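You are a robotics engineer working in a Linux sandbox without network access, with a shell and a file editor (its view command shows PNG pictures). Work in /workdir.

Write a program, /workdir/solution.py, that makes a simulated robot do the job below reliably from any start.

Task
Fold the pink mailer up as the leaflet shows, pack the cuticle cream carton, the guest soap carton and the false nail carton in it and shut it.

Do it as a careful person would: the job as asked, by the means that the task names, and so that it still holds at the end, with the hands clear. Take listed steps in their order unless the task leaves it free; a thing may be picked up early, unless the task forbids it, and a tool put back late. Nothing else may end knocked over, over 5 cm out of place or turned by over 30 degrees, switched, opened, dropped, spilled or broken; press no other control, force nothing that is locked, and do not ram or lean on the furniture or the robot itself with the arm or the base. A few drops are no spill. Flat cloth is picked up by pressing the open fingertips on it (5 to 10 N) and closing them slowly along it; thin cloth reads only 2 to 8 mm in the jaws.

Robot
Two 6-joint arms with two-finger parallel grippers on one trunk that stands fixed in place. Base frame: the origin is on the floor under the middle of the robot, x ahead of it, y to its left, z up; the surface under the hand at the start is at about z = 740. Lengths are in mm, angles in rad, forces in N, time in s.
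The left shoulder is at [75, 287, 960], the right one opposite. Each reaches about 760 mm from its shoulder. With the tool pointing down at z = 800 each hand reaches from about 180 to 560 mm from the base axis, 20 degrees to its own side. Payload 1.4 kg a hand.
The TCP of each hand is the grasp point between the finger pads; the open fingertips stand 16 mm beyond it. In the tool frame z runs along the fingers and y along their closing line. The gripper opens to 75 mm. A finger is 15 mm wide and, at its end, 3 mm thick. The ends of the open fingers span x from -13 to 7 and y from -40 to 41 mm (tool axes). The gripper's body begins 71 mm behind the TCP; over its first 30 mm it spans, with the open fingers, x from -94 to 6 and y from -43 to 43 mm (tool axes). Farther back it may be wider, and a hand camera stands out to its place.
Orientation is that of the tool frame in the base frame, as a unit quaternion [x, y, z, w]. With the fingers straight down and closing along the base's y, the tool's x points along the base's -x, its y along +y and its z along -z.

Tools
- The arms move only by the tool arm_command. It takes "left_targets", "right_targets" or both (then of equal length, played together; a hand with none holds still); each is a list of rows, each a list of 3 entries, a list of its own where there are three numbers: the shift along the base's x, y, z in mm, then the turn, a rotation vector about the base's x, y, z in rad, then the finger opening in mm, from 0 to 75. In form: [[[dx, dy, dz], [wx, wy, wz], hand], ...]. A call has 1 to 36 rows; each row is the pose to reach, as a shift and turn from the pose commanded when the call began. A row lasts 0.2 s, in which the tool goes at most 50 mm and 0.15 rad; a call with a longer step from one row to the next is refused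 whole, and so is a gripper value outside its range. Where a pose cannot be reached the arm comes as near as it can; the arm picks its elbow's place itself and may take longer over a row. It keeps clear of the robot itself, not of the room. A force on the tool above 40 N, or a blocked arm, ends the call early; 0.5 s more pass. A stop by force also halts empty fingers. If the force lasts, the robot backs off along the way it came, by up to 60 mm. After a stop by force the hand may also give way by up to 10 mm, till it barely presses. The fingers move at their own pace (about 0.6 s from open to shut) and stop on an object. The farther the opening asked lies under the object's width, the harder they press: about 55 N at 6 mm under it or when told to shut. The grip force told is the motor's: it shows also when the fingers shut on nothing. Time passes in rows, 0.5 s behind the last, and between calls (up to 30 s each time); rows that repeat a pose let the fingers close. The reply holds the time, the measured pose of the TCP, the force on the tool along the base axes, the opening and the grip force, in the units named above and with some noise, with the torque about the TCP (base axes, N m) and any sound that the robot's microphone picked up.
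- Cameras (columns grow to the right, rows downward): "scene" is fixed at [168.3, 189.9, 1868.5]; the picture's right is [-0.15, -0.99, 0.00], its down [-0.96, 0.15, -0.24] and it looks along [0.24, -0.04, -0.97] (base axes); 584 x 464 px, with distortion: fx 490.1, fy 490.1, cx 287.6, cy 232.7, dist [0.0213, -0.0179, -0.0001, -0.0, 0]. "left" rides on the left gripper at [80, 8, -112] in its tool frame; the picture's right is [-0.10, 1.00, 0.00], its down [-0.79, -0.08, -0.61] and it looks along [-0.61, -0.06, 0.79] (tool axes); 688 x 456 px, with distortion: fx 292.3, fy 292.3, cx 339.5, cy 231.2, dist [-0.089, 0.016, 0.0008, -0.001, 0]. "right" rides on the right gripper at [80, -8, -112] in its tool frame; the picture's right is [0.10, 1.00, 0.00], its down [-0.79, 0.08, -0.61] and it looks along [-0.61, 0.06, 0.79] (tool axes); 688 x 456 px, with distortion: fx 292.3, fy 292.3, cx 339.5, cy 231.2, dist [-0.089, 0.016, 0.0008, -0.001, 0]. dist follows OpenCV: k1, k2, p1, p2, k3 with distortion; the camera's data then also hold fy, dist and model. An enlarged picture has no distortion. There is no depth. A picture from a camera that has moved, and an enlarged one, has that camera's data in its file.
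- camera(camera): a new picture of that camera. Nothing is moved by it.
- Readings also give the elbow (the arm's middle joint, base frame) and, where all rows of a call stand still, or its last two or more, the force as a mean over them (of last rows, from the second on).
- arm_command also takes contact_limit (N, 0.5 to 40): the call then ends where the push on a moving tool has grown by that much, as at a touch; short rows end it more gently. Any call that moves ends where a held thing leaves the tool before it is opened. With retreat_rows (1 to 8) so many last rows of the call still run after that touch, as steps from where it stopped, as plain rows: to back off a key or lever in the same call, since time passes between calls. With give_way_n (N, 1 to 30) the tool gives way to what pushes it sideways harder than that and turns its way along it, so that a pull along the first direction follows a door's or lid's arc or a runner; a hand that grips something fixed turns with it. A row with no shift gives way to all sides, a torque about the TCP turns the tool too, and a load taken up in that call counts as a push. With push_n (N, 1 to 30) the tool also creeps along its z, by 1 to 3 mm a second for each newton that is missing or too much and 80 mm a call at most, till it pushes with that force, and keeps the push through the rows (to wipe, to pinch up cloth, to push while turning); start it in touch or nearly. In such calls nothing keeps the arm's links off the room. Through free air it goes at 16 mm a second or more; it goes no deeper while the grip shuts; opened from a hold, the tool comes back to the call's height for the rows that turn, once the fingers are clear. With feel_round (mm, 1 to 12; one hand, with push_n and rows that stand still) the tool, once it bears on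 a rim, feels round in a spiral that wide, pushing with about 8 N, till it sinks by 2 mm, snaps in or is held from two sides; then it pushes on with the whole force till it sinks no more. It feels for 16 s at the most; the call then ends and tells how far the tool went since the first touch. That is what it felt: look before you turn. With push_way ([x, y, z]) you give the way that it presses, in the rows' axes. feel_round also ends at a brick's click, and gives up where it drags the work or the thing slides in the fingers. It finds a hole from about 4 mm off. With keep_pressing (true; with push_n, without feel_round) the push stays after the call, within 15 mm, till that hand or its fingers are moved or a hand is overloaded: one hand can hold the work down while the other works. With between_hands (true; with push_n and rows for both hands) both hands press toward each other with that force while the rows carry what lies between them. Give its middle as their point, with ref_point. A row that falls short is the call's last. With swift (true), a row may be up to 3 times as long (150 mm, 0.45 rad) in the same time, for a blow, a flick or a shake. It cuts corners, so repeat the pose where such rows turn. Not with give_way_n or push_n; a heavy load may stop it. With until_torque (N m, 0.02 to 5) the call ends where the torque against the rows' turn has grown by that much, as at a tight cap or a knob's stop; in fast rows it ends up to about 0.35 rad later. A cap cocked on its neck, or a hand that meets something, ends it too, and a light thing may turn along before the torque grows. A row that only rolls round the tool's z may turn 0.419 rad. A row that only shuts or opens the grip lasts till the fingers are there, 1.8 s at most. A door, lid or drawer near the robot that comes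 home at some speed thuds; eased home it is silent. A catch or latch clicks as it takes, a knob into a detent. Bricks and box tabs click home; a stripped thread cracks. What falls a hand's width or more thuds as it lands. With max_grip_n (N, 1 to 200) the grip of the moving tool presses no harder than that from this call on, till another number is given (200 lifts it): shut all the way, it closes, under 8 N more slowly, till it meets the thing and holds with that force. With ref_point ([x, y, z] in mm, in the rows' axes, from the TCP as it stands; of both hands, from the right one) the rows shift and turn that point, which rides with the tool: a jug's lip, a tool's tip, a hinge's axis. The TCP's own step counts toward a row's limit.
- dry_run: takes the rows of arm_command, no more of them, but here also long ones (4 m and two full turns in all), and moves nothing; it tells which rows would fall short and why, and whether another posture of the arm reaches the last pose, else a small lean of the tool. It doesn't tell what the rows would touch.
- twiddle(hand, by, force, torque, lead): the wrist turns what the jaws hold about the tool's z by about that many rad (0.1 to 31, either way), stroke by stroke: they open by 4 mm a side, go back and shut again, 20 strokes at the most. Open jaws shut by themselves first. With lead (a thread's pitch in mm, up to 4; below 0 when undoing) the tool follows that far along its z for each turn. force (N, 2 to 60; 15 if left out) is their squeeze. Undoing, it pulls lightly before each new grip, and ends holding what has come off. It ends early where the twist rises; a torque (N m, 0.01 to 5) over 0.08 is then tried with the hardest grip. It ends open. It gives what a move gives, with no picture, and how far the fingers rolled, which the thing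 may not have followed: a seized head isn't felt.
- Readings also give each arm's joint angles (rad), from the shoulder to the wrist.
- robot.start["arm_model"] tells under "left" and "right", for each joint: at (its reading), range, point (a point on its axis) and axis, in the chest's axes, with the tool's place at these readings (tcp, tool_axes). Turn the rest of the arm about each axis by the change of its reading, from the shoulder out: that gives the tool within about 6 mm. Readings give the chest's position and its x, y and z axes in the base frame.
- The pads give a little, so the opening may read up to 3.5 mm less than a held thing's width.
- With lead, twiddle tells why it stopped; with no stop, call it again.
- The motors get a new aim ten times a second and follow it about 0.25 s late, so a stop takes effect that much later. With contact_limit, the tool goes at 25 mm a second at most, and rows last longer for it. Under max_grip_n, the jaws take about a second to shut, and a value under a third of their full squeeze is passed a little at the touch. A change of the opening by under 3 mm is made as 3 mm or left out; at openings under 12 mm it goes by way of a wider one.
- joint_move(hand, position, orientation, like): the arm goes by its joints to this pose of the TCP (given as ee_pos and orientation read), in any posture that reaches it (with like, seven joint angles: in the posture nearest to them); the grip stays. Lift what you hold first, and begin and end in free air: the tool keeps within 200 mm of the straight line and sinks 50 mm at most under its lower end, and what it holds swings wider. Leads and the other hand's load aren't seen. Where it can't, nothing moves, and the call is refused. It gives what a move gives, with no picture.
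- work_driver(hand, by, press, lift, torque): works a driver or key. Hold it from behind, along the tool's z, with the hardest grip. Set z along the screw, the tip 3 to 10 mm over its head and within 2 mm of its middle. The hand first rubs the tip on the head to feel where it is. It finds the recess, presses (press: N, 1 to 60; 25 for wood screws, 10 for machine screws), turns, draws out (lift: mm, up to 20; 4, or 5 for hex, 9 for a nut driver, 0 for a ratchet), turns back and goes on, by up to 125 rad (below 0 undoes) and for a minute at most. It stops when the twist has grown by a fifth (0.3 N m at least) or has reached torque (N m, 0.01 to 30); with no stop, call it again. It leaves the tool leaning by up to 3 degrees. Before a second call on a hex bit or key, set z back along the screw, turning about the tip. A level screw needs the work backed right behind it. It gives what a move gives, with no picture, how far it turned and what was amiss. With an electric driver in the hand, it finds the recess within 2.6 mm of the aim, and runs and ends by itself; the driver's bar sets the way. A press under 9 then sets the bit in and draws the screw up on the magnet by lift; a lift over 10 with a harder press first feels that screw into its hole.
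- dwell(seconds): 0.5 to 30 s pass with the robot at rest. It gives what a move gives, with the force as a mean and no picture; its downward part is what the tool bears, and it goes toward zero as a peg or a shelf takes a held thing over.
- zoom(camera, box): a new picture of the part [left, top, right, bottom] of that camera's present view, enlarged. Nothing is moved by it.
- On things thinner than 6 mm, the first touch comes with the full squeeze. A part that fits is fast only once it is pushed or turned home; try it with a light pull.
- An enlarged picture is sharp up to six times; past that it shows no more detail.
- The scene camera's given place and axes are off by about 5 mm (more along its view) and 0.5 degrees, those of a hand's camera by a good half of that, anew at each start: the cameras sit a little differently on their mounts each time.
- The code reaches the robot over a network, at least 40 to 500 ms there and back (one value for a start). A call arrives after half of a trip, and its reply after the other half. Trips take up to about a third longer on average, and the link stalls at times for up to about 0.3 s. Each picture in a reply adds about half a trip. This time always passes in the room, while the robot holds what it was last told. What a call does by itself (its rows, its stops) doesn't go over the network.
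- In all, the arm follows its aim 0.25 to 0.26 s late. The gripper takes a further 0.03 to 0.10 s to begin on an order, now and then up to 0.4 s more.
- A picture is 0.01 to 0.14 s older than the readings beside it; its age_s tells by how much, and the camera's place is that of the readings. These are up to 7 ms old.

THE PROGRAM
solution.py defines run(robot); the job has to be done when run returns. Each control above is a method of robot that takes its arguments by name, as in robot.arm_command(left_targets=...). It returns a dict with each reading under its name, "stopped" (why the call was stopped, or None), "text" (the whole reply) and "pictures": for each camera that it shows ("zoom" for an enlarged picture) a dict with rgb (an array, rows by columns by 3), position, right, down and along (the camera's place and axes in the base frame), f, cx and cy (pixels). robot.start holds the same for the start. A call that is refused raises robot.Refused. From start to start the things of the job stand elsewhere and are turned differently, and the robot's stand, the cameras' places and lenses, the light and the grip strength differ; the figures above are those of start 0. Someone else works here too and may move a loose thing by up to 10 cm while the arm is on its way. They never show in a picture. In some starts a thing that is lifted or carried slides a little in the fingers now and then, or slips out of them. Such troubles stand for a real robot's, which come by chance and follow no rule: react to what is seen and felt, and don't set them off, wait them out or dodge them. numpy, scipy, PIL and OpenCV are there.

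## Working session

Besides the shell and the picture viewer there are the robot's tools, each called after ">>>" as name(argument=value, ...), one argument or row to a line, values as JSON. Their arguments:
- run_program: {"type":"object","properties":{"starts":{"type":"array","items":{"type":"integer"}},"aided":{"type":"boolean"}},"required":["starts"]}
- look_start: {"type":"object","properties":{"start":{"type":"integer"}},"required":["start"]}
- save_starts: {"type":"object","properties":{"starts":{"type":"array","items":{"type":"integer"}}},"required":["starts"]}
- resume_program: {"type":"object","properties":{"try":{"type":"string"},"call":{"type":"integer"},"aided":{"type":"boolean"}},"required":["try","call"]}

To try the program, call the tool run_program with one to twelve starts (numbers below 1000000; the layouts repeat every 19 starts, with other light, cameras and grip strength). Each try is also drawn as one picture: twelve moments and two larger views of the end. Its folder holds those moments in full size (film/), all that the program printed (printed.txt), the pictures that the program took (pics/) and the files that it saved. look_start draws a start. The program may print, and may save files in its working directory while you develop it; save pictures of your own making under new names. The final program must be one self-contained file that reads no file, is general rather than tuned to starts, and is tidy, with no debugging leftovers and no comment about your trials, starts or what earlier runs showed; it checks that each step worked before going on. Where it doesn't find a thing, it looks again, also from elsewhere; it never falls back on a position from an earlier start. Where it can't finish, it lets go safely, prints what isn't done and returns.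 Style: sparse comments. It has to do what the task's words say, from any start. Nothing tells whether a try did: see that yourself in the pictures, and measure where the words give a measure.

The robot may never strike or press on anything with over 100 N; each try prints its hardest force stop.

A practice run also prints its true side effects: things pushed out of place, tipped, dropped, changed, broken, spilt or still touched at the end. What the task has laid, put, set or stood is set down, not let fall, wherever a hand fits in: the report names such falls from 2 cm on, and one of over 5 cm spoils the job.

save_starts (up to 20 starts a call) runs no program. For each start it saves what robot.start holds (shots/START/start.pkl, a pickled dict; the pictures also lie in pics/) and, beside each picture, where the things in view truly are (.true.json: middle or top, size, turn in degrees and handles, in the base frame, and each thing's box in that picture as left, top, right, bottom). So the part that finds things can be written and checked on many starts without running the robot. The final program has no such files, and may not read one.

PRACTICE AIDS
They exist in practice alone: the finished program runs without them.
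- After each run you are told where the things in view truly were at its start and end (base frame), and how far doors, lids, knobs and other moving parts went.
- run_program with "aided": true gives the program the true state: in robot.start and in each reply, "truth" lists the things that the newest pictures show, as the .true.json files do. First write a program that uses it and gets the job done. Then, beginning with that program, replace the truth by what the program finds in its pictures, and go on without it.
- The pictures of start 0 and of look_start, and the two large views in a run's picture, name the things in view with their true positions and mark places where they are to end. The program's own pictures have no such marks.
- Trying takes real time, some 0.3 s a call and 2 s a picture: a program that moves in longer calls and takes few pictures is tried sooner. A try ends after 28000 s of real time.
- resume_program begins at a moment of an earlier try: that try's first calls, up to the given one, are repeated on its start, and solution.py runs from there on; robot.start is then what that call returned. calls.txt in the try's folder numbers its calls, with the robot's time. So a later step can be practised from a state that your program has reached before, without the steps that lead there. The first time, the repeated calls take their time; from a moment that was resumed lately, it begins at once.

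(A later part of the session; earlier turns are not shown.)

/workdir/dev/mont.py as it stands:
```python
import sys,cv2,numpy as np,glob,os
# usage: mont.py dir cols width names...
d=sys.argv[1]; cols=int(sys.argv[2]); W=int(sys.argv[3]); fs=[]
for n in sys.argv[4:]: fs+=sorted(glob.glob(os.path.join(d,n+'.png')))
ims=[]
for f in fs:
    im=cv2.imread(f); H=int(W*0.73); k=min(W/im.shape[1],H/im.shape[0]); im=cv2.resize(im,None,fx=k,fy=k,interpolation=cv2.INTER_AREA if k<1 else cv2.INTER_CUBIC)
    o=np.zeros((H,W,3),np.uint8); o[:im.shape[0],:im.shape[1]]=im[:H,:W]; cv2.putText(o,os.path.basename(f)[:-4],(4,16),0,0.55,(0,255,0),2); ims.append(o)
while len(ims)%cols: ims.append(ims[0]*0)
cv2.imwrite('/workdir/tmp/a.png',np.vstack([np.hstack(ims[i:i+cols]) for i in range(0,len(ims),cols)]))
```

```bash
cd /workdir && cat dev/c0_base.py dev/c1_arm.py dev/c2_blank.py dev/c3_world.py
```

```text
import re

import cv2
import numpy as np
from scipy.spatial.transform import Rotation as Rot

TABLE = 740.0
BOARD = 2.8
UP = np.array([0.0, 0.0, 1.0])
DOWN = np.diag([-1.0, 1.0, -1.0])


class Failed(Exception):
    """A step that could not be done."""


def vec(*values):
    return np.array(values, float)


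def rv(rotvec):
    return Rot.from_rotvec(rotvec).as_matrix()


def rz(degrees):
    return rv([0, 0, np.radians(degrees)])


def log(R):
    return Rot.from_matrix(R).as_rotvec()


def heading(degrees):
    return rz(degrees)[:, 0]


def bearing(v):
    return np.degrees(np.arctan2(v[1], v[0]))


def wrap(degrees):
    return (degrees + 180) % 360 - 180


def hand(facing=0.0, ahead=0.0, left=0.0):
    """A hand whose camera is opposite to `facing`, its fingertips swung ahead and to the left."""
    return rz(facing) @ rv([0, -np.radians(ahead), 0]) @ rv([np.radians(left), 0, 0]) @ DOWN


class Chain:
    """An arm's kinematics in closed form: a swivel, three pitch joints, a wrist swing and a roll."""

    def __init__(self, model, chest):
        joints = [0, 1, 3, 4, 5, 6]
        at, limits, point, axis = (np.array(model[k], float)[joints] for k in ('at', 'range', 'point', 'axis'))
        point, tcp = point + chest, np.add(model['tcp'], chest)
        R = Rot.from_matrix(np.transpose(model['tool_axes'])).as_matrix()
        self.foot = point[0] * (1, 1, 0)
        swivel = bearing(axis[1]) - 90
        radial = heading(swivel)
        wrist = point[5] + axis[5] * ((point[4] - point[5]) @ axis[5])
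        self.tool = (tcp - wrist) @ R
        wrist_angles = Rot.from_matrix(rz(-swivel) @ R @ DOWN).as_euler('YXZ')
        plane = [(p - self.foot) @ radial - 1j * p[2] for p in (*point[1:4], wrist)]
        self.shoulder, self.links = plane[0], np.diff(plane)
        self.links[2] *= np.exp(-1j * wrist_angles[0])
        self.bend = np.angle(self.links[1] / self.links[0])
        self.zero = vec(np.radians(swivel), 0, 0, *wrist_angles)
        sign = np.sign([axis[0, 2], 1, 1, 1, axis[4] @ radial, -axis[5] @ R[:, 2]])
        self.limits = np.sort(self.zero[:, None] + sign[:, None] * (limits - at[:, None]), axis=1)
        self.limits[2] = 0.3 - self.bend, 2.98 - at[2]

    def fk(self, q):
        """Tool position and rotation, and a point on and the direction of each joint axis."""
        pitch = np.cumsum(q[1:4])
        plane = self.shoulder + np.cumsum([0, *(self.links * np.exp(1j * pitch))])
        swivel = rz(np.degrees(q[0]))
        points = self.foot + np.outer(plane.real, swivel[:, 0]) - np.outer(plane.imag, UP)
        R = swivel @ Rot.from_euler('YXZ', [pitch[2], q[4], q[5]]).as_matrix() @ DOWN
        swing = swivel[:, 0] * np.cos(pitch[2]) - UP * np.sin(pitch[2])
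        axes = np.array([UP, *[swivel[:, 1]] * 3, swing, -R[:, 2]])
        return points[3] + R @ self.tool, R, np.array([self.foot, *points, points[3]]), axes

    def ik(self, p, R):
        wrist = p - R @ self.tool - self.foot
        swivel = bearing(wrist)
        pitch, swing, roll = Rot.from_matrix(rz(-swivel) @ R @ DOWN).as_euler('YXZ')
        span = np.hypot(*wrist[:2]) - 1j * wrist[2] - self.shoulder - self.links[2] * np.exp(1j * pitch)
        a, b = abs(self.links[:2])
        elbow = np.arccos(np.clip((abs(span) ** 2 - a * a - b * b) / (2 * a * b), -1, 1)) - self.bend
        upper = np.angle(span / (self.links[0] + self.links[1] * np.exp(1j * elbow)))
        return vec(np.radians(swivel), upper, elbow, pitch - upper - elbow, swing, roll)

    def slack(self, q):
        return min((q - self.limits[:, 0]).min(), (self.limits[:, 1] - q).min())


class Pose:
    """Where a fingertip is to be: finger 0 is the middle, +1 and -1 the pads on either side."""

    def __init__(self, tip, R, grip=0.0, finger=0, force=(0, 0, 0), squeeze=0.0):
        self.tip, self.R, self.grip, self.finger = np.array(tip, float), R, grip, finger
        self.force, self.squeeze = np.array(force, float), squeeze

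    @property
    def offset(self):
        return vec(0, self.finger * self.grip / 2, 18)

    @property
    def tcp(self):
        return self.tip - self.R @ self.offset

    def resting(self):
        """Raised so that the fingertip's lowest corner is at the height given for the tip."""
        sides = [self.finger * 3, 0] if self.finger else [-3 - self.grip / 2, 3 + self.grip / 2]
        return self.but(-UP * min(self.R[2] @ (x, y, 0) for x in (-4, 6) for y in sides))

    def but(self, shift=(0, 0, 0), **changes):
        return Pose(**{**vars(self), 'tip': self.tip + shift, **changes})

    def toward(self, other, share):
        def mix(a, b):
            return a + (b - a) * share
        return Pose(mix(self.tip, other.tip), rv(log(other.R @ self.R.T) * share) @ self.R,
                    mix(self.grip, other.grip), mix(self.finger, other.finger), mix(self.force, other.force),
                    other.squeeze)


class Arm:
    """One arm with the errors of its readings: joint zeros, sag, the base's place and the camera's."""

    GIVE = 1e-3 / vec(330, 330, 330, 17, 11.5, 11.5)
    FLEX = 1e-3 / 1100
    FRICTION = np.radians([0.12, 0.15, 0.15, 0.33, 0.33, 0.4])
    PLAY = np.radians(0.08)
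    SPREAD = np.r_[np.radians([1, 1, 1, 2.5, 1.5, 2.5]), [1e-5] * 2, np.radians([0.8] * 3), [8] * 3,
                   np.radians([0.4] * 3), [2.5] * 3]

    def __init__(self, name, start):
        self.name = name
        self.chain = Chain(start['arm_model'][name], vec(*start['chest position']).round(-1))
        self.error = np.zeros(len(self.SPREAD))
        self.lead = np.zeros(6)
        self.read(start)
        self.let_rest()
        self.goal = self.now(Pose(UP, DOWN, self.opening))

    def read(self, reply):
        self.p = vec(*reply[self.name + '_ee_pos'])
        self.R = Rot.from_quat(reply[self.name + '_orientation']).as_matrix()
        self.opening = reply[self.name + '_opening']
        self.felt = vec(*reply[self.name + '_contact_force'])
        self.q = self.chain.ik(self.p, self.R)

    def let_rest(self):
        """With nothing touched, the reading tells what the motors were last told."""
        self.told = self.chain.fk(self.q + self.lead)[:2]

    def levers(self, q):
        p, _, points, _ = self.chain.fk(q)
        return (p - points[1:3]) @ heading(np.degrees(q[0])) - 300

    def true(self, q):
        q = q + self.error[:6] + self.PLAY * -self.lead / self.FRICTION
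        q[1:3] += self.error[6:8] * self.levers(q)
        p, R = self.chain.fk(q)[:2]
        base, pivot = rv(self.error[8:11]), self.chain.foot + UP * 900
        return base @ (p - pivot) + pivot + self.error[11:14], base @ R

    def twists(self, eye, eye_axes):
        """How each error turns and shifts the hand's camera."""
        _, _, points, axes = self.chain.fk(self.q)
        turn = np.r_[axes, axes[1:3] * self.levers(self.q)[:, None], np.eye(3), np.zeros((3, 3)),
                     eye_axes.T, np.zeros((3, 3))]
        about = np.r_[points, points[1:3], [self.chain.foot + UP * 900] * 6, [eye] * 6]
        shift = np.cross(about, turn)
        shift[11:14], shift[17:20] = np.eye(3), eye_axes.T
        return np.c_[turn, shift]

    def eye(self, p, R):
        """The true place of the camera that is read at p, R."""
        tcp, tool = self.true(self.q)
        fix = tool @ self.R.T
        return tcp + fix @ (p - self.p + R @ self.error[17:20]), fix @ R @ rv(self.error[14:17])

    def now(self, like=None):
        """The true present pose, told by the same fingertip as the goal."""
        like = like or self.goal
        p, R = self.true(self.q - self.FLEX * self.torque(self.q, like))
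        return like.but(tip=p + R @ like.offset, R=R, force=(0, 0, 0))

    def torque(self, q, pose):
        p, R, points, axes = self.chain.fk(q)
        return np.cross(axes, p + R @ pose.offset - points) @ pose.force

    def joints(self, pose):
        p, R = pose.tcp, pose.R
        for _ in range(3):
            q = self.chain.ik(p, R)
            true_p, true_R = self.true(q)
            p, R = p + pose.tcp - true_p, pose.R @ true_R.T @ R
        return self.chain.ik(p, R)

    def reaches(self, *poses, slack=0.03):
        return all(self.chain.slack(self.joints(pose)) > slack for pose in poses)

    def leaned(self, pose):
        """The pose with the fingers swung outward as far as it takes to reach it."""
        axis = np.cross(heading(bearing(pose.tip - self.chain.foot)), UP)
        for lean in range(0, 65, 4):
            tried = pose.but(R=rv(axis * np.radians(lean)) @ pose.R)
            if self.reaches(tried, slack=0.06):
                return tried
        return pose

    def rows(self, poses):
        """Rows that lead the soft joints through the poses, ahead by their friction and the force."""
        out = []
        (p0, R0), before = self.told, self.joints(self.goal)
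        for pose in poses:
            q = self.joints(pose)
            self.lead = np.clip(self.lead + 3 * (q - before), -self.FRICTION, self.FRICTION)
            before = q
            p, R = self.told = self.chain.fk(q + self.lead + (self.GIVE + self.FLEX) * self.torque(q, pose))[:2]
            out.append([(p - p0).tolist(), log(R @ R0.T).tolist(), float(np.clip(pose.grip - pose.squeeze, 0, 75))])
        self.goal = poses[-1]
        return out


class Arms:
    """Both arms, moved in true coordinates."""

    def __init__(self, robot):
        self.robot = robot
        self.left, self.right = Arm('left', robot.start), Arm('right', robot.start)

    def call(self, control, **arguments):
        reply = self.reply = getattr(self.robot, control)(**arguments)
        if 'left_ee_pos' in reply:
            self.left.read(reply)
            self.right.read(reply)
        return reply

    def move(self, paths, speed=35.0, **options):
        """Plays {arm: poses}, speed in mm a row; False if the robot cut it short."""
        steps = {}
        for arm, path in paths.items():
            steps[arm], at = [], arm.goal
            for pose in path:
                n = int(np.ceil(max(np.linalg.norm(pose.tcp - at.tcp) / speed,
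                                    np.linalg.norm(log(pose.R @ at.R.T)) / min(0.11, 0.015 * speed),
                                    np.linalg.norm(pose.force - at.force) / 3, 0.5)))
                steps[arm] += [at.toward(pose, (i + 1) / n) for i in range(n)]
                at = pose
            if not arm.reaches(*steps[arm], slack=0):
                raise Failed(f'the {arm.name} hand cannot reach {pose.tip.round()}')
        count = max(map(len, steps.values()))
        first = 0
        while first < count:
            rows = range(first, min(count, first + 36))
            targets = {arm.name + '_targets': arm.rows([poses[min(i, len(poses) - 1)] for i in rows])
                       for arm, poses in steps.items()}
            reply = self.call('arm_command', **targets, **options)
            stop, first = reply['stopped'] or '', rows[-1] + 1
            if stop or 'out of reach' in reply['text']:
                print('CUT', stop, [l for l in reply['text'].split('\n') if 'reach' in l])
                for arm in steps:
                    arm.told, arm.goal = (arm.p, arm.R), arm.now()
                if 'left the tool' not in stop:
                    return False
                first = min(rows[0] + int(re.search(r'row (\d+)', stop)[1]), count - 1)
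        return True

    def swing(self, goals):
        """Takes the hands to their goals by turning each joint evenly."""
        paths = {}
        for arm, goal in goals.items():
            a, b = arm.joints(arm.goal), arm.joints(goal)
            between = np.linspace(a, b, int(abs(b - a).max() / 0.09) + 2)[1:-1]
            paths[arm] = [goal.but(tip=p + R @ goal.offset, R=R) for p, R in map(arm.true, between)] + [goal]
        return self.move(paths, 45)

    def settle(self, arm, within=1.0):
        """Brings a hand that touches nothing onto its goal."""
        for _ in range(3):
            self.move({arm: [arm.goal] * 2})
            if np.linalg.norm(arm.now().tip - arm.goal.tip) < within:
                break
            arm.told = arm.chain.fk(arm.chain.ik(*arm.told) - 0.7 * (arm.joints(arm.goal) - arm.q))[:2]

    def press(self, arm, pose, newtons=7):
        """Sets the fingertips down where the pose says and presses; gives the height they found."""
        self.move({arm: [pose.but(UP * 10)]})
        self.settle(arm)
        self.move({arm: [pose.but(UP * 2), pose.but(force=-UP * 7)]}, 6)
        for _ in range(4):
            sink = arm.now().tip[2] - arm.goal.tip[2] if arm.felt[2] > 5 else -2.5
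            if abs(sink) < 1.2:
                break
            self.move({arm: [arm.goal.but(UP * sink)]})
        if newtons != 7:
            self.move({arm: [arm.goal.but(force=-UP * newtons)]})
        return arm.now().tip[2] - pose.tip[2]

    def land(self, arm, pose, newtons):
        """Sets the fingertips down where the pose says and presses; gives the height they found."""
        self.move({arm: [pose.but(UP * 8)]})
        self.settle(arm)
        free = arm.felt[2]
        self.move({arm: [pose.but(UP * 2), pose]}, 3)
        for _ in range(8):
            if arm.felt[2] > max(free, 0) + 5:
                break
            self.move({arm: [arm.goal.but(-UP * 1.5)]})
        else:
            raise Failed(f'the {arm.name} hand finds nothing to press on')
        tip = arm.now(pose.but(force=-UP * arm.felt[2])).tip
        self.move({arm: [pose.but(tip=tip, force=-UP * newtons)]})
        return tip[2] - pose.tip[2]

    def release(self, arm, shift):
        at = arm.now()
        self.move({arm: [at, arm.leaned(at.but(shift))]}, 20)

    def insist(self, arm, way):
        """Pushes on along a way until the fingertip has got as far as its goal."""
        target = arm.goal.tip
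        for _ in range(4):
            short = (target - arm.now().tip) @ way
            if short < 0.7 or (arm.goal.tip - target) @ way > 20:
                break
            self.move({arm: [arm.goal.but(way * min(short, 8))]})
        return short


def _blank():
    """The panels as they lie flat: x runs toward the lid, y to the left."""
    def mirrored(half):
        return half + [(x, -y) for x, y in half[::-1]]

    out = [('floor', None, None, None, mirrored([(-51.5, 88.3), (51.5, 88.3)]), ()),
           ('front', 'floor', (-51.5, 0), (0, 1), mirrored([(-113.6, 85), (-51.5, 85)]), (3,)),
           ('back', 'floor', (51.5, 0), (0, -1), mirrored([(51.5, 85), (114.7, 85)]), ()),
           ('lid', 'back', (114.7, 0), (0, -1), mirrored([(114.7, 77), (214.2, 77)]), ()),
           ('flap', 'lid', (214.2, 0), (0, -1),
            mirrored([(214.2, 71.8), (250, 71.8), (257, 70), (263, 66), (268, 59), (270.5, 50)]),
            range(11))]
    ear = [(54.5, 85), (53.5, 127.5), (57.5, 131), (96, 131), (110.4, 105.7), (112, 85)]
    wing = [(117.5, 77), (119.5, 86), (123.5, 95), (132, 107.5), (144, 119), (159.5, 130),
            (187.5, 130), (207.5, 77)]
    for s, side in ((1, 'L'), (-1, 'R')):
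        for name, parent, hinge, outline, free in (
                ('fear', 'front', 85, [(-x, y) for x, y in ear], range(5)),
                ('bear', 'back', 85, ear, range(5)),
                ('wing', 'lid', 77, wing, range(7)),
                ('outer', 'floor', 88.3, [(-52.5, 88.3), (-52.5, 151.4), (52.5, 151.4), (52.5, 88.3)], (0, 2)),
                ('top', 'outer' + side, 151.4, [(-48.6, 151.4), (-48.6, 158), (48.6, 158), (48.6, 151.4)], (0, 2)),
                ('inner', 'top' + side, 158, [(-48.5, 158), (-45.3, 218.4), (45.3, 218.4), (48.5, 158)], range(3))):
            out.append((name + side, parent, (0, s * hinge), (s, 0), [(x, s * y) for x, y in outline], free))
    return out


class Blank:
    """The mailer as stiff panels on hinges."""

    def __init__(self):
        panels = _blank()
        self.names = [p[0] for p in panels]
        self.index = {n: i for i, n in enumerate(self.names)}
        self.parent = [self.index.get(p[1]) for p in panels]
        self.pivot = np.array([[*(p[2] or (0, 0)), 0] for p in panels], float)
        self.axis = np.array([[*(p[3] or (0, 0)), 0] for p in panels], float)
        self.outline = [np.array(p[4], float) for p in panels]
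        self.chain = np.zeros((len(panels), len(panels)), bool)
        self.borders = []
        points = []
        for i, poly in enumerate(self.outline):
            j = i
            while j:
                self.chain[i, j] = True
                j = self.parent[j]
            step = np.roll(poly, -1, 0) - poly
            normal = step[:, ::-1] * (1, -1) / np.linalg.norm(step, axis=1)[:, None]
            normal *= np.sign(((poly - poly.mean(0)) * normal).sum(1))[:, None]
            self.borders.append((normal, (poly * normal).sum(1)))
            for k in panels[i][5]:
                n = max(1, round(np.linalg.norm(step[k]) / 5))
                for t in (np.arange(n) + 0.5) / n:
                    p = poly[k] + t * step[k]
                    notch = self.names[i] == 'front' and abs(p[1]) < 15
                    tab = self.names[i].startswith('inner') and abs(p[0]) < 12
                    if not notch and not tab:
                        points.append((i, *p, 0, *normal[k], 0))
        for s in (1, -1):
            for x in (-6, 0, 6):
                points += [(0, x, s * 78.7, 0, 0, s, 0), (0, x, s * 84, 0, 0, -s, 0)]
            points += [(0, 10.5, s * 81.3, 0, -1, 0, 0), (0, -10.5, s * 81.3, 0, 1, 0, 0)]
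        points = np.array(points, float)
        self.owner, self.points, self.outward = points[:, 0].astype(int), points[:, 1:4], points[:, 4:]

    def frames(self, place, angles):
        """Rotation and shift of each panel from flat coordinates to the base frame."""
        turns = Rot.from_rotvec(self.axis * np.radians(angles)[:, None]).as_matrix()
        R = np.empty_like(turns)
        t = np.empty((len(turns), 3))
        R[0], t[0] = rz(place[2]), (place[0], place[1], TABLE + BOARD / 2)
        for i, j in enumerate(self.parent[1:], 1):
            R[i] = R[j] @ turns[i]
            t[i] = t[j] + (R[j] - R[i]) @ self.pivot[i]
        return R, t

    def hits(self, R, t, eye, points, grow=0.0):
        """For each panel and point, the share of the way from eye to point where the sight line crosses it."""
        out = np.full((len(R), len(points)), np.inf)
        for i, (normal, offset) in enumerate(self.borders):
            e, d = (eye - t[i]) @ R[i], (points - eye) @ R[i]
            k = -e[2] / np.where(abs(d[:, 2]) < 1e-9, 1e-9, d[:, 2])
            inside = ((e[:2] + k[:, None] * d[:, :2]) @ normal.T - offset).max(1) < grow
            out[i] = np.where(inside & (k > 0), k, np.inf)
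        return out


BLANK = Blank()


class View:
    """A picture with its camera; R holds the picture's right, down and along as columns."""

    def __init__(self, picture):
        self.rgb = np.asarray(picture['rgb'], np.float32)
        self.p = np.array(picture['position'], float)
        self.R = Rot.from_matrix(np.array([picture[k] for k in ('right', 'down', 'along')], float).T).as_matrix()
        self.f = np.array([picture['f'], picture.get('fy', picture['f'])], float)
        self.c = np.array([picture['cx'], picture['cy']], float)
        self.dist = np.array(picture.get('dist', np.zeros(5)), float)
        self.size = np.array(self.rgb.shape[1::-1])
        light = self.rgb.sum(2)
        bright = light > np.percentile(light, 40)
        tint = self.rgb[bright] / light[bright, None]
        grey = np.median(tint[tint[:, 0] - tint[:, 1] <= np.percentile(tint[:, 0] - tint[:, 1], 30)], axis=0)
        self.rgb = self.rgb / (3 * grey).astype(np.float32)
        self.light = self.rgb.mean(2)
        self.white = np.percentile(self.light, 85)
        self.red = self.rgb[..., 0] - self.rgb[..., 1]

    def project(self, points, p=None, R=None):
        q = (points - (self.p if p is None else p)) @ (self.R if R is None else R)
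        x = q[..., :2] / np.maximum(q[..., 2:], 1e-3)
        r2 = np.minimum((x ** 2).sum(-1, keepdims=True), 3.0)
        k1, k2, p1, p2, k3 = self.dist
        uv = x * (1 + r2 * (k1 + r2 * (k2 + r2 * k3)) + 2 * (x @ (p2, p1))[..., None]) + r2 * (p2, p1)
        return np.clip(uv * self.f + self.c, -5000, 5000)

    def inside(self, uv, border=2):
        return ((uv > border) & (uv < self.size - 1 - border)).all(-1)

    @staticmethod
    def sample(image, uv):
        uv = uv.astype(np.float32)
        return cv2.remap(image, uv[..., 0], uv[..., 1], cv2.INTER_LINEAR, borderMode=cv2.BORDER_REPLICATE)

    def rim(self, R, t):
        """The visible points of the cut edges, with their outward directions in the picture."""
        own = BLANK.owner
        points = np.einsum('nij,nj->ni', R[own], BLANK.points) + t[own]
        outward, normal = np.einsum('nij,nj->ni', R[own], BLANK.outward), R[own, :, 2]
        sight = self.p - points
        reach = np.linalg.norm(sight, axis=1)
        facing = (sight * normal).sum(1) / reach
        points = points + normal * (np.sign(facing) * BOARD / 2)[:, None]
        uv = self.project(points)
        along = self.project(points + np.cross(normal, outward)) - uv
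        across = along[:, ::-1] * (1, -1) / (np.linalg.norm(along, axis=1)[:, None] + 1e-9)
        across *= np.sign(((self.project(points + outward) - uv) * across).sum(1))[:, None]
        k = BLANK.hits(R, t, self.p, points - outward, 1.0)
        k[own, np.arange(len(own))] = np.inf
        seen = ((1 - k.min(0)) * reach < 1.0) & (abs(facing) > 0.12) & self.inside(uv, 3)
        seen &= (-sight @ self.R[:, 2] > 0.5 * reach) & (points[:, 2] > TABLE + 0.5)
        return own[seen], points[seen], uv[seen], across[seen]

    def edges(self, uv, across, span):
        """How far outward the nearest step from pink to not pink lies; nan where there is none."""
        s = np.arange(-span - 2, span + 2.01, 0.5)
        line = uv[:, None] + across[:, None] * s[:, None]
        side = across[:, None, ::-1] * (1, -1)
        red = sum(self.sample(self.red, line + d * side) for d in (-1.5, 0, 1.5)) / 3
        light = self.sample(self.light, line)
        fall = red[:, 2:-6] + red[:, 1:-7] - red[:, 6:-2] - red[:, 7:-1]
        inner, outer = red[:, :-8] / (light[:, :-8] + 5), red[:, 8:] / (light[:, 8:] + 5)
        peak = (fall >= np.roll(fall, 1, 1)) & (fall > np.roll(fall, -1, 1))
        peak &= (inner > 0.2) & (fall > 0.5 * red[:, :-8]) & (outer < 0.8 * inner)
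        peak &= (light[:, 8:] > 0.5 * light[:, :-8]) & (light[:, :-8] > 0.25 * self.white) & self.inside(line[:, 4:-4])
        peak[:, [0, -1]] = False
        s = s[4:-4]
        j = np.where(peak, abs(s), np.inf).argmin(1).clip(1, len(s) - 2)
        n = np.arange(len(j))
        a, b, c = fall[n, j - 1], fall[n, j], fall[n, j + 1]
        return np.where(peak[n, j], s[j] + 0.25 * (a - c) / np.minimum(a - 2 * b + c, -1e-6), np.nan)


class World:
    """What is known of the mailer and of the cameras' errors, as one Gaussian estimate."""

    def __init__(self, arms):
        self.arms = arms
        n = len(Arm.SPREAD)
        self.slots = {'place': slice(0, 3), 'angles': slice(3, 20), 'scene': slice(20, 26),
                      'left': slice(26, 26 + n), 'right': slice(26 + n, 26 + 2 * n)}
        self.x = np.zeros(26 + 2 * n)
        self.C = np.diag(np.r_[[1e3] * 3, [0] * 17, np.radians([0.5] * 3), [6] * 3, Arm.SPREAD, Arm.SPREAD] ** 2)
        self.place, self.angles = self.x[self.slots['place']], self.x[self.slots['angles']]
        for arm in (arms.left, arms.right):
            arm.error = self.x[self.slots[arm.name]]

    def frames(self):
        return BLANK.frames(self.place, self.angles)

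    def point(self, x, y, z=0.0):
        """From the mailer's axes, z above the table, to the base frame."""
        return vec(*self.place[:2], TABLE) + rz(self.place[2]) @ (x, y, z)

    def on(self, panel, x, y, z=0.0, **angles):
        """A point of a panel, given as it lies flat, with some hinges at other angles."""
        bent = self.angles.copy()
        for name, angle in angles.items():
            bent[BLANK.index[name]] = angle
        R, t = BLANK.frames(self.place, bent)
        return R[BLANK.index[panel]] @ (x, y, z) + t[BLANK.index[panel]]

    def hand(self, facing=0.0, ahead=0.0, left=0.0):
        return hand(self.place[2] + facing, ahead, left)

    def along(self, x, y, z=0.0):
        return rz(self.place[2]) @ (x, y, z)

    def expect(self, spread, **angles):
        for name, angle in angles.items():
            self.angles[BLANK.index[name]] = angle
        self.doubt(**dict.fromkeys(angles, spread))

    def doubt(self, mm=0.0, **angles):
        """Forgets what a push may have changed."""
        self.C[range(3), range(3)] += vec(mm, mm, mm / 2) ** 2
        for name, spread in angles.items():
            i = 3 + BLANK.index[name]
            self.C[i, i] += spread ** 2

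    def view(self, camera, box=None):
        reply = self.arms.call('zoom', camera=camera, box=box) if box else self.arms.call('camera', camera=camera)
        view = View(reply['pictures']['zoom' if box else camera])
        view.camera, view.told = camera, (view.p, view.R)
        self.aim(view)
        return view

    def aim(self, view, jitter=np.zeros(6)):
        """Puts the view's camera where it truly is; gives the twists of the errors behind that."""
        twists = np.zeros((len(self.x) + 6, 6))
        slot = self.slots[view.camera]
        if view.camera == 'scene':
            p, R = view.told[0] + self.x[slot][3:], rv(self.x[slot][:3]) @ view.told[1]
            about = p
        else:
            arm = getattr(self.arms, view.camera)
            p, R = arm.eye(*view.told)
            twists[slot], about = arm.twists(p, R), arm.p
        twists[-6:] = np.block([[np.eye(3), np.cross(about, np.eye(3))], [np.zeros((3, 3)), np.eye(3)]])
        if view.camera == 'scene':
            twists[slot] = twists[-6:]
        view.p, view.R = about + rv(jitter[:3]) @ (p - about) + jitter[3:], rv(jitter[:3]) @ R
        return twists

    def slopes(self, view, twists, R, t, own, points, across):
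        """How far each edge point moves across its edge in the picture for each unknown."""
        uv = view.project(points)
        pull = np.stack([((view.project(points + step) - uv) * across).sum(1) for step in np.eye(3)], 1)
        wrench = np.c_[np.cross(points, pull), pull]
        J = -wrench @ twists.T
        axes = np.radians(np.r_[[UP], np.einsum('nij,nj->ni', R, BLANK.axis)])
        pivots = np.r_[t[:1], np.einsum('nij,nj->ni', R, BLANK.pivot) + t]
        J[:, :2] = pull[:, :2]
        J[:, 2:20] = wrench @ np.c_[axes, np.cross(pivots, axes)].T
        J[:, 3:20] *= BLANK.chain[own]
        return J

    def fit(self, view):
        """Moves the estimate onto the edges seen; gives the share of the predicted edges that were found."""
        n = len(self.x)
        noise = np.r_[np.radians([0.12] * 3), [0.5] * 3] * (0.1 if view.camera == 'scene' else 1)
        prior, C0 = np.r_[self.x, np.zeros(6)], np.diag(np.r_[np.zeros(n), noise ** 2])
        C0[:n, :n] = self.C
        x, C = prior, C0
        for shrink in (1, 0.7, 0.45, 0.3, 0.2, 0.1, 0, 0):
            twists = self.aim(view, x[n:])
            R, t = self.frames()
            own, points, uv, across = view.rim(R, t)
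            if len(own) < 12:
                break
            J = self.slopes(view, twists, R, t, own, points, across)
            reach = np.clip(3 * shrink * np.sqrt((J @ C0 * J).sum(1)), 3, 40)
            miss = view.edges(uv, across, reach.max())
            found = abs(miss) < reach
            J, miss, scale = J[found], miss[found], reach[found] / 5
            target, left = miss + J @ (x - prior), miss
            for _ in range(4):
                weight = 1 / (1 + (left / scale) ** 2) / (1.5 * scale) ** 2
                C = np.linalg.solve(np.eye(n + 6) + C0 @ (J.T * weight) @ J, C0)
                step = C @ (J.T @ (weight * target))
                left = target - J @ step
            x = prior + step
            self.x[:] = x[:n]
        else:
            share = (abs(left) < 1.2).sum() / len(own)
            self.last = (share, len(own), np.median(abs(left)) if len(left) else 9, x[n:])
            if share > 0.3:
                self.C = (C + C.T)[:n, :n] / 2
                self.aim(view, x[n:])
                return share
        self.x[:] = prior[:n]
        self.aim(view)
        return 0.0

    def find_flat(self):
        """Looks for the flat blank anywhere on the table."""
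        view, cell = self.view('scene'), 4.0
        x, y = np.meshgrid(np.arange(-200, 1100, cell), np.arange(-700, 1000, cell))
        uv = view.project(np.stack([x, y, np.full_like(x, TABLE)], -1))
        red, light = view.sample(view.red, uv), view.sample(view.light, uv)
        pink = ((red > 0.2 * light) & (light > 0.4 * view.white) & view.inside(uv)).astype(np.float32)
        best = (0, None)
        for yaw in range(-180, 180, 3):
            shape = np.zeros((161, 161), np.float32)
            for poly in BLANK.outline:
                cv2.fillPoly(shape, [np.int32(poly @ rz(yaw)[:2, :2].T / cell + 80.5)], 1)
            shape = 2 * shape - cv2.dilate(shape, np.ones((11, 11)))
            _, score, _, (i, j) = cv2.minMaxLoc(cv2.matchTemplate(pink, shape, cv2.TM_CCORR))
            best = max(best, (score / (shape > 0).sum(), (x[j + 80, i + 80], y[j + 80, i + 80], yaw)))
        if best[0] < 0.4:
            return 0.0
        self.place[:] = best[1]
        self.C[:3], self.C[:, :3] = 0, 0
        self.doubt(15)
        return self.fit(view)
```

```bash
cd /workdir && cat dev/dbg.py dev/common.py dev/mk.sh dev/lg.sh dev/pv.sh dev/replay.py; ls; ls runs | tail -5
```

```text
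import pickle, time
np.set_printoptions(precision=1, suppress=True, linewidth=200)
TRUTH = {}
PICS = []


def truth_of(reply):
    fresh = []
    for t in reply.get('truth') or []:
        if 'top' not in t:
            n = t['name'].replace('pink mailer ', '')
            TRUTH[n] = t
            fresh.append(n)
    return fresh


SHORT = {'front wall': 'front', 'back wall': 'back', 'lid': 'lid', 'tuck flap': 'flap'}
for _s, _S in (('left', 'L'), ('right', 'R')):
    SHORT.update({_s + ' front ear': 'fear' + _S, _s + ' back ear': 'bear' + _S, _s + ' lid wing': 'wing' + _S,
                  _s + ' outer wall': 'outer' + _S, _s + ' wall top': 'top' + _S, _s + ' inner wall': 'inner' + _S})


def snap(w, cam, name, box=None):
    r = w.arms.call('zoom', camera=cam, box=box) if box else w.arms.call('camera', camera=cam)
    p = r['pictures']['zoom' if box else cam]
    fresh = truth_of(r)
    if name:
        cv2.imwrite(name + '.png', np.ascontiguousarray(p['rgb'][:, :, ::-1]))
    if cam == 'scene' and not box:
        w.scene = View(p)
    return fresh


def zoomat(w, P, rad, name=None):
    if not hasattr(w, 'scene'):
        snap(w, 'scene', None)
    u, v = w.scene.project(np.array(P, float))
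    k = w.scene.f[0] * rad / np.linalg.norm(P - w.scene.p)
    return snap(w, 'scene', name, [int(max(0, u - k * 1.26)), int(max(0, v - k)), int(min(584, u + k * 1.26)), int(min(464, v + k))])


def angles(fresh):
    m = TRUTH.get('pink mailer', {})
    return f"{m.get('centre')} yaw {m.get('yaw', 0) + 90} tilt {m.get('tilt')} | " + ' '.join(
        SHORT.get(n, n) + '=%.1f' % TRUTH[n]['now'] for n in sorted(fresh) if abs(TRUTH[n].get('now', 0)) >= 0.5)


def show(w, tag, *arms):
    for a in arms:
        n = a.now()
        loc = (n.tip - w.point(0, 0)) @ rz(w.place[2])
        print(tag, a.name[0], 'tip', loc, 'err', (n.tip - a.goal.tip) @ rz(w.place[2]), 'F', a.felt @ rz(w.place[2]), 'g', a.opening)


PARK = {'left': Pose((230, 600, 930), hand(60), 75), 'right': Pose((290, -420, 930), hand(-25), 75)}
def peek(w, arm, pose):
    w.arms.swing({arm: pose}); w.arms.move({arm: [pose]})
    s = w.fit(w.view(arm.name))
    if s < 0.45: print('peek', arm.name, 'share %.2f n %d mad %.2f' % w.last[:3])
    arm.goal = arm.now(); arm.let_rest()
def cal_left(w):
    c = w.point(0, 0)
    for d, h in (((30, 0, 200), (0, 0, 0)), ((30, 30, 110), (-50, 10, 0)), ((20, 0, 100), (40, 10, 0)), ((60, 0, 90), (0, 25, -25)), ((30, -60, 80), (-20, 10, 30)),
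                 ((-30, 0, 70), (-80, 0, 20)), ((0, 60, 70), (70, 0, -20)), ((80, 0, 70), (-10, 20, 0))):
        peek(w, w.arms.left, Pose(c + d, hand(*h), 0))
def cal_right(w):
    c = w.point(0, 0); R = w.arms.right
    for d, h in (((20, -150, 150), (60, 15, 0)), ((20, -90, 100), (30, 20, 25)), ((0, -80, 100), (100, 28, -20)), ((20, -20, 90), (70, 42, 0)), ((0, -120, 70), (0, 5, 30)), ((20, -60, 80), (135, 15, -38))):
        p = Pose(c + d, hand(*h), 0)
        if R.reaches(p): peek(w, R, p)
        else: print('no reach', d, h)
def unit(v): return v / np.linalg.norm(v)
def go(w, arm, pose, high=0):
    A = w.arms
    if high:
        A.move({arm: [arm.leaned(arm.goal.but(tip=(*arm.goal.tip[:2], max(arm.goal.tip[2], TABLE + high))))]})
        A.swing({arm: arm.leaned(pose.but(tip=(*pose.tip[:2], max(pose.tip[2], TABLE + high))))}); A.move({arm: [pose]})
    else: A.swing({arm: pose})
def overview(w):
    L = w.arms.left
    go(w, L, Pose(w.point(20, 0, 170), hand(0), 75)); old = w.place.copy(); w.find_flat(); s = w.fit(w.view('left')); print('   flat at', '%.2f' % s, w.place)
    L.goal = L.now()
def shift(w, to):
    A, L = w.arms, w.arms.left
    d = np.r_[np.subtract(to, w.place[:2]), 0]
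    on = Pose(w.point(0, 0, BOARD), hand(0), 0)
    go(w, L, on.but(UP * 40)); A.press(L, on, 7); start = L.now().tip
    pull = L.goal.force + unit(d) * 3.5
    A.move({L: [L.goal.but(force=pull), L.goal.but(tip=start + d, force=pull)]}, 10); A.insist(L, unit(d))
    A.release(L, UP * 50)
def turn(w, by):
    A, L = w.arms, w.arms.left
    s = np.sign(by); c = w.point(50, -70); p = w.point(s * (46 + 6), 200); R = w.hand(by * -0.5)
    n = w.along(-s, 0)
    on = Pose(p - n * 10, R, 0)
    go(w, L, on.but(UP * 40)); h = A.press(L, on, 3)
    path = [L.goal.but(tip=c + rz(a) @ (p - c) + UP * h, R=rz(a) @ R, force=rz(a) @ n * 2.5 - UP * 2.5) for a in np.linspace(0, by, 8)]
    A.move({L: path}, 8); show(w, 'turned', L)
    A.release(L, UP * 50 - rz(by) @ n * 8)
def tell(w, name=None, rad=230):
    f = zoomat(w, w.point(30, 0, 40), rad, name)
    print('   TRUE', angles(f))
def see(w, arm, name=None):
    r = w.arms.call('camera', camera=arm); f = truth_of(r)
    if name: cv2.imwrite(name + '.png', np.ascontiguousarray(r['pictures'][arm]['rgb'][:, :, ::-1]))
    print('   TRUE', angles(f))
def prepare(robot, site=(380, 260, -20)):
    A = Arms(robot); w = World(A); L, R = A.left, A.right
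    A.swing({L: PARK['left'], R: PARK['right']})
    w.find_flat(); cal_left(w)
    for _ in range(3):
        if abs(w.place[2] - site[2]) > 2: turn(w, site[2] - w.place[2]); overview(w)
    for _ in range(3):
        if np.linalg.norm(w.place[:2] - site[:2]) > 6: shift(w, site[:2]); overview(w)
    go(w, L, PARK['left']); cal_right(w)
    print('prepared')
    return A, w, L, R
#!/bin/bash
# mk.sh exp [run call]
cd /workdir; cat dev/c[0-9]_*.py dev/dbg.py dev/common.py dev/ops.py dev/$1.py dev/replay.py > solution.py
if [ -n "$2" ]; then echo "RESUME=('$2',$3)" >> solution.py; else echo "RESUME=()" >> solution.py; fi
python3 -m py_compile solution.py
#!/bin/bash
# lg.sh [from_call]: log of the newest run
d=$(ls -dt /workdir/runs/*/ | head -1); echo $d
awk -v n=${1:-0} '{ if (match($0,/^\[[0-9]+\]/)) c=substr($0,2,RLENGTH-2)+0; if (c>=n) print }' $d/log.txt | cut -c1-220; tail -5 $d/printed.txt 2>/dev/null | cut -c1-200
#!/bin/bash
# pv.sh from_call cols width globs: log + montage of newest run
cd /workdir; dev/lg.sh $1; shift; python3 dev/mont.py $(ls -dt runs/*/ | head -1) "$@"
import pickle as _pk, os as _os
class Replay:
    def __init__(s,robot,src=None,n=0):
        s._r=robot; s.Refused=robot.Refused; s._old=[]; s._n=n; s.count=0; s.start=robot.start
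        if src:
            with open(f'/workdir/runs/{src}/replies.pkl','rb') as f:
                s.start=_pk.load(f)
                while len(s._old)<n: s._old.append(_pk.load(f))
        s._f=open('replies.pkl','wb'); _pk.dump(dict(s.start),s._f)
    @property
    def live(s): return s.count>=s._n
    def __getattr__(s,name):
        def call(**kw):
            if s.count<s._n:
                nm,k,r=s._old[s.count]
                assert nm==name,(s.count,nm,name)
            else: r=getattr(s._r,name)(**kw); k=kw
            s.count+=1; _pk.dump((name,k,dict(r)),s._f); s._f.flush()
            return r
        return call
import builtins as _b
_log=open('log.txt','w'); _rp=[None]
def print(*a,**k):
    _b.print(f'[{_rp[0].count}]' if _rp[0] else '',*a,file=_log,flush=True)
_run=run
def run(robot):
    _rp[0]=Replay(robot,*RESUME)
    _run(_rp[0])
__pycache__
dev
pics
runs
shots
solution.py
start0
tmp
047_start0
048_start0
049_start0
050_start0
051_start0
```

>>> resume_program(
  try="046_start0",
  call=129,
  aided=true,
)

```text
start 0: the program crashed; ended at 359 s after 98 calls; force stops 1, the hardest at 82 N; side effects: gift is still touched; picture: runs/052_start0/film.png
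truly, at the start (base frame, mm): pink mailer middle [381.0, 204.0, 741.0], turned -89.0 degrees; cuticle cream carton middle [433.0, -132.0, 753.0], turned 134.0 degrees; pink mailer top [385.0, 204.0, 743.0], turned -89.0 degrees; guest soap carton middle [389.0, -173.0, 752.0], turned 134.0 degrees; false nail carton middle [344.0, -216.0, 752.0], turned 134.0 degrees; gift tray middle [389.0, -173.0, 746.0], turned 134.0 degrees; pink mailer right front ear middle [301.0, 95.0, 741.0], turned to -0.0 degrees (shut 90.0, open 0.0); pink mailer right inner wall middle [384.0, 15.0, 741.0], turned to -0.0 degrees (shut 90.0, open 0.0); pink mailer front wall middle [299.0, 202.0, 741.0], turned to 0.0 degrees (shut 90.0, open 0.0); pink mailer right outer wall middle [383.0, 84.0, 741.0], turned to -0.0 degrees (shut 90.0, open 0.0); pink mailer right wall top middle [383.0, 49.0, 741.0], turned to -0.0 degrees (shut 90.0, open 0.0); pink mailer right back ear middle [464.0, 97.0, 741.0], turned to 0.0 degrees (shut 90.0, open 0.0); pink mailer left front ear middle [298.0, 310.0, 741.0], turned to -0.0 degrees (shut 90.0, open 0.0); pink mailer back wall middle [464.0, 205.0, 741.0], turned to -0.0 degrees (shut 90.0, open 0.0); pink mailer left outer wall middle [379.0, 324.0, 741.0], turned to -0.0 degrees (shut 90.0, open 0.0); pink mailer left wall top middle [379.0, 358.0, 741.0], turned to -0.0 degrees (shut 90.0, open 0.0)
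truly, at the end (base frame, mm): pink mailer middle [409.0, 251.0, 741.0], turned -113.0 degrees; cuticle cream carton middle [433.0, -132.0, 753.0], turned 134.0 degrees; pink mailer top [412.0, 250.0, 743.0], turned -113.0 degrees; guest soap carton middle [389.0, -173.0, 752.0], turned 134.0 degrees; false nail carton middle [344.0, -216.0, 752.0], turned 134.0 degrees; pink mailer right outer wall middle [362.0, 141.0, 742.0], turned to 0.2 degrees (shut 90.0, open 0.0); pink mailer right back ear middle [437.0, 123.0, 758.0], turned to 0.2 degrees (shut 90.0, open 0.0); pink mailer right wall top middle [348.0, 109.0, 742.0], turned to -0.4 degrees (shut 90.0, open 0.0); pink mailer right front ear middle [293.0, 184.0, 751.0], turned to 0.1 degrees (shut 90.0, open 0.0); pink mailer back wall middle [480.0, 221.0, 759.0], turned to 33.5 degrees (shut 90.0, open 0.0); pink mailer front wall middle [334.0, 283.0, 751.0], turned to 17.9 degrees (shut 90.0, open 0.0); pink mailer right inner wall middle [335.0, 78.0, 742.0], turned to 0.2 degrees (shut 90.0, open 0.0); pink mailer right lid wing middle [503.0, 103.0, 804.0], turned to 0.1 degrees (shut 90.0, open 0.0); pink mailer lid middle [543.0, 195.0, 804.0], turned to 0.1 degrees (shut 90.0, open 0.0); pink mailer left outer wall middle [455.0, 362.0, 742.0], turned to 0.3 degrees (shut 90.0, open 0.0); pink mailer left back ear middle [521.0, 321.0, 758.0], turned to 0.0 degrees (shut 90.0, open 0.0)
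truly, parts that move: pink mailer right front ear turns from 90 (shut) to 0 (open) degrees: -0 at the start, -0 to 0.1 on the way, 0.1 at the end; pink mailer right inner wall turns from 90 (shut) to 0 (open) degrees: -0 at the start, -1.6 to 3.2 on the way, 0.2 at the end; pink mailer front wall turns from 90 (shut) to 0 (open) degrees: 0 at the start, 0 to 40.7 on the way, 17.9 at the end; pink mailer right outer wall turns from 90 (shut) to 0 (open) degrees: -0 at the start, -2.3 to 2 on the way, 0.2 at the end; pink mailer right wall top turns from 90 (shut) to 0 (open) degrees: -0 at the start, -5.1 to -0 on the way, -0.4 at the end; pink mailer right back ear turns from 90 (shut) to 0 (open) degrees: 0 at the start, 0 to 0.2 on the way, 0.2 at the end; pink mailer left front ear turns from 90 (shut) to 0 (open) degrees: -0 at the start, -0 to 0.1 on the way, 0.1 at the end; pink mailer back wall turns from 90 (shut) to 0 (open) degrees: -0 at the start, -0.8 to 81.6 on the way, 33.5 at the end
Traceback (most recent call last):
  File "solution.py", line 921, in run
    _run(_rp[0])
    ~~~~^^^^^^^^
  File "solution.py", line 888, in run
    hold(w, R, 0, -50, w.hand(90, 40, 0), 24); sync(w)
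    ~~~~^^^^^^^^^^^^^^^^^^^^^^^^^^^^^^^^^^^^^
  File "solution.py", line 780, in hold
    go(w, arm, pose.but(UP * 45)); h = A.land(arm, pose, newtons); show(w, 'hold %.1f' % h, arm)
                                       ~~~~~~^^^^^^^^^^^^^^^^^^^^
  File "solution.py", line 316, in land
    raise Failed(f'the {arm.name} hand finds nothing to press on')
<run_path>.Failed: the right hand finds nothing to press on
```

```bash
cd /workdir && dev/pv.sh 130 4 400 'a*.png' 'b*.png'
```

```text
/workdir/runs/052_start0/
[141] hold -0.8 r tip [ 93.9 -53.8   1.3] err [-3.1 -3.9 -4.8] F [ 0.8  0.4 24.5] g 0.0
[148]    TRUE [346.0, 261.0, 742.0] yaw -16.0 tilt 0 | front=15.2
[149] swept l tip [-53.1 -46.1 111. ] err [ 5.2 -1.1  3. ] F [-0.8  0.6 -3.4] g 41.4
[150]    TRUE [355.0, 259.0, 771.0] yaw -16.0 tilt 34 | back=33.8 front=31.5 lid=0.5 outerR=0.8
[151] swept l tip [ 51.7 -45.  155.3] err [6.8 0.  3.1] F [-4.7  0.2 -1.1] g 15.6
[152]    TRUE [389.0, 250.0, 793.0] yaw -16.0 tilt 82 | back=81.6 front=26.2 lid=0.5 outerR=0.8
[154]    TRUE [389.0, 250.0, 793.0] yaw -16.0 tilt 82 | back=81.6 front=26.1 lid=0.5 outerR=0.8
[157]    TRUE [355.0, 259.0, 771.0] yaw -16.0 tilt 34 | back=33.7 front=18.2 lid=0.5 outerR=0.8
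[170] hold 0.3 r tip [   0.6 -182.6    2. ] err [-1.7 -5.9 -4.9] F [-5.1 -2.8 23.5] g 74.9
[171]    SYNC [358.0, 260.0, 768.0] yaw -17.0 tilt 31 | back=33.8 front=18.2 innerR=1.5 topR=-4.7
[179]    TRUE [359.0, 259.0, 769.0] yaw -17.0 tilt 31 | back=33.8 outerL=0.5 innerR=3.1 outerR=-2.2 topR=-4.8
[180] swept l tip [ 65.2  98.6 129.3] err [-9.8 -1.4  1. ] F [ 5.7  2.9 -0.6] g 31.9
[181]    TRUE [359.0, 259.0, 769.0] yaw -17.0 tilt 31 | front=18.3 outerL=0.5 innerR=3.1 outerR=-2.3 topR=-4.8
[182] swept l tip [-35.3  99.4 104.8] err [-8.5 -0.6  0.9] F [ 3.8  1.4 -0.6] g 28.9
[183]    TRUE [359.0, 259.0, 769.0] yaw -17.0 tilt 31 | front=18.3 outerL=0.5 innerR=3.1 outerR=-2.2 topR=-4.8
[184]    TRUE [359.0, 259.0, 769.0] yaw -17.0 tilt 31 | front=18.3 outerL=0.5 innerR=3.1 outerR=-2.2 topR=-4.8
[187]    TRUE [359.0, 259.0, 769.0] yaw -17.0 tilt 31 | outerL=0.5 innerR=3.1 outerR=-2.2 topR=-4.8
[188]    SYNC [359.0, 259.0, 769.0] yaw -17.0 tilt 31 | outerL=0.5 innerR=3.1 outerR=-2.2 topR=-4.8
[191] CUT stopped in row 2 (left hand): the force on the tool passed its limit at 82 N (the readings are from after the stop); the commanded pose is now the measured one []
[194]    TRUE [359.0, 257.0, 749.0] yaw -10.0 tilt 8 | back=33.4 front=16.4 outerL=0.9 innerR=-0.9 outerR=0.5 topR=-0.6
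[195] swept l tip [-43.1 -52.2  57.6] err [18.6  2.8  6.1] F [-3.5 -0.2  0.7] g 33.4
[196]    TRUE [407.0, 249.0, 742.0] yaw -23.0 tilt 0 | back=33.6 front=17.9
[197] swept l tip [ -9.8 -52.1  35.5] err [2.3 2.9 1.6] F [-0.6  0.6  2.2] g 27.4
[198]    TRUE [407.0, 249.0, 742.0] yaw -23.0 tilt 0 | back=33.6 front=17.9
[199]    TRUE [407.0, 249.0, 742.0] yaw -23.0 tilt 0 | back=33.6 front=17.9
[200]    SYNC [407.0, 249.0, 742.0] yaw -23.0 tilt 0 | back=33.6 front=17.9
[201] p l tip [ -5.4 -48.1  28.3] err [2.6 6.9 0.1] F [-3.1 -1.5  1.3] g 27.4
[202]    TRUE [407.0, 249.0, 742.0] yaw -23.0 tilt 0 | back=33.6 front=17.9
[203] p l tip [ -7.  -49.2  21. ] err [-1.6  5.8 -2.5] F [-2.7 -0.3  2.2] g 27.4
[204]    TRUE [407.0, 249.0, 742.0] yaw -23.0 tilt 0 | back=33.6 front=17.9
[205] p l tip [ -9.5 -48.   13.4] err [-5.9  7.  -5.9] F [-2.7  0.4  1.1] g 27.4
[206]    TRUE [407.0, 249.0, 742.0] yaw -23.0 tilt 0 | back=33.6 front=17.9
[209]    SYNC [407.0, 249.0, 742.0] yaw -23.0 tilt 0 | back=33.6 front=17.9
[213]    SYNC [407.0, 249.0, 742.0] yaw -23.0 tilt 0 | back=33.6 front=17.9
    go(w, arm, pose.but(UP * 45)); h = A.land(arm, pose, newtons); show(w, 'hold %.1f' % h, arm)
                                       ~~~~~~^^^^^^^^^^^^^^^^^^^^
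  File "solution.py", line 316, in land
    raise Failed(f'the {arm.name} hand finds nothing to press on')
<run_path>.Failed: the right hand finds nothing to press onTraceback (most recent call last):
  File "/workdir/dev/mont.py", line 10, in <module>
    cv2.imwrite('/workdir/tmp/a.png',np.vstack([np.hstack(ims[i:i+cols]) for i in range(0,len(ims),cols)]))
                                     ~~~~~~~~~^^^^^^^^^^^^^^^^^^^^^^^^^^^^^^^^^^^^^^^^^^^^^^^^^^^^^^^^^^^^
    return _nx.concatenate(arrs, 0, dtype=dtype, casting=casting)
           ~~~~~~~~~~~~~~~^^^^^^^^^^^^^^^^^^^^^^^^^^^^^^^^^^^^^^^
ValueError: need at least one array to concatenate
```

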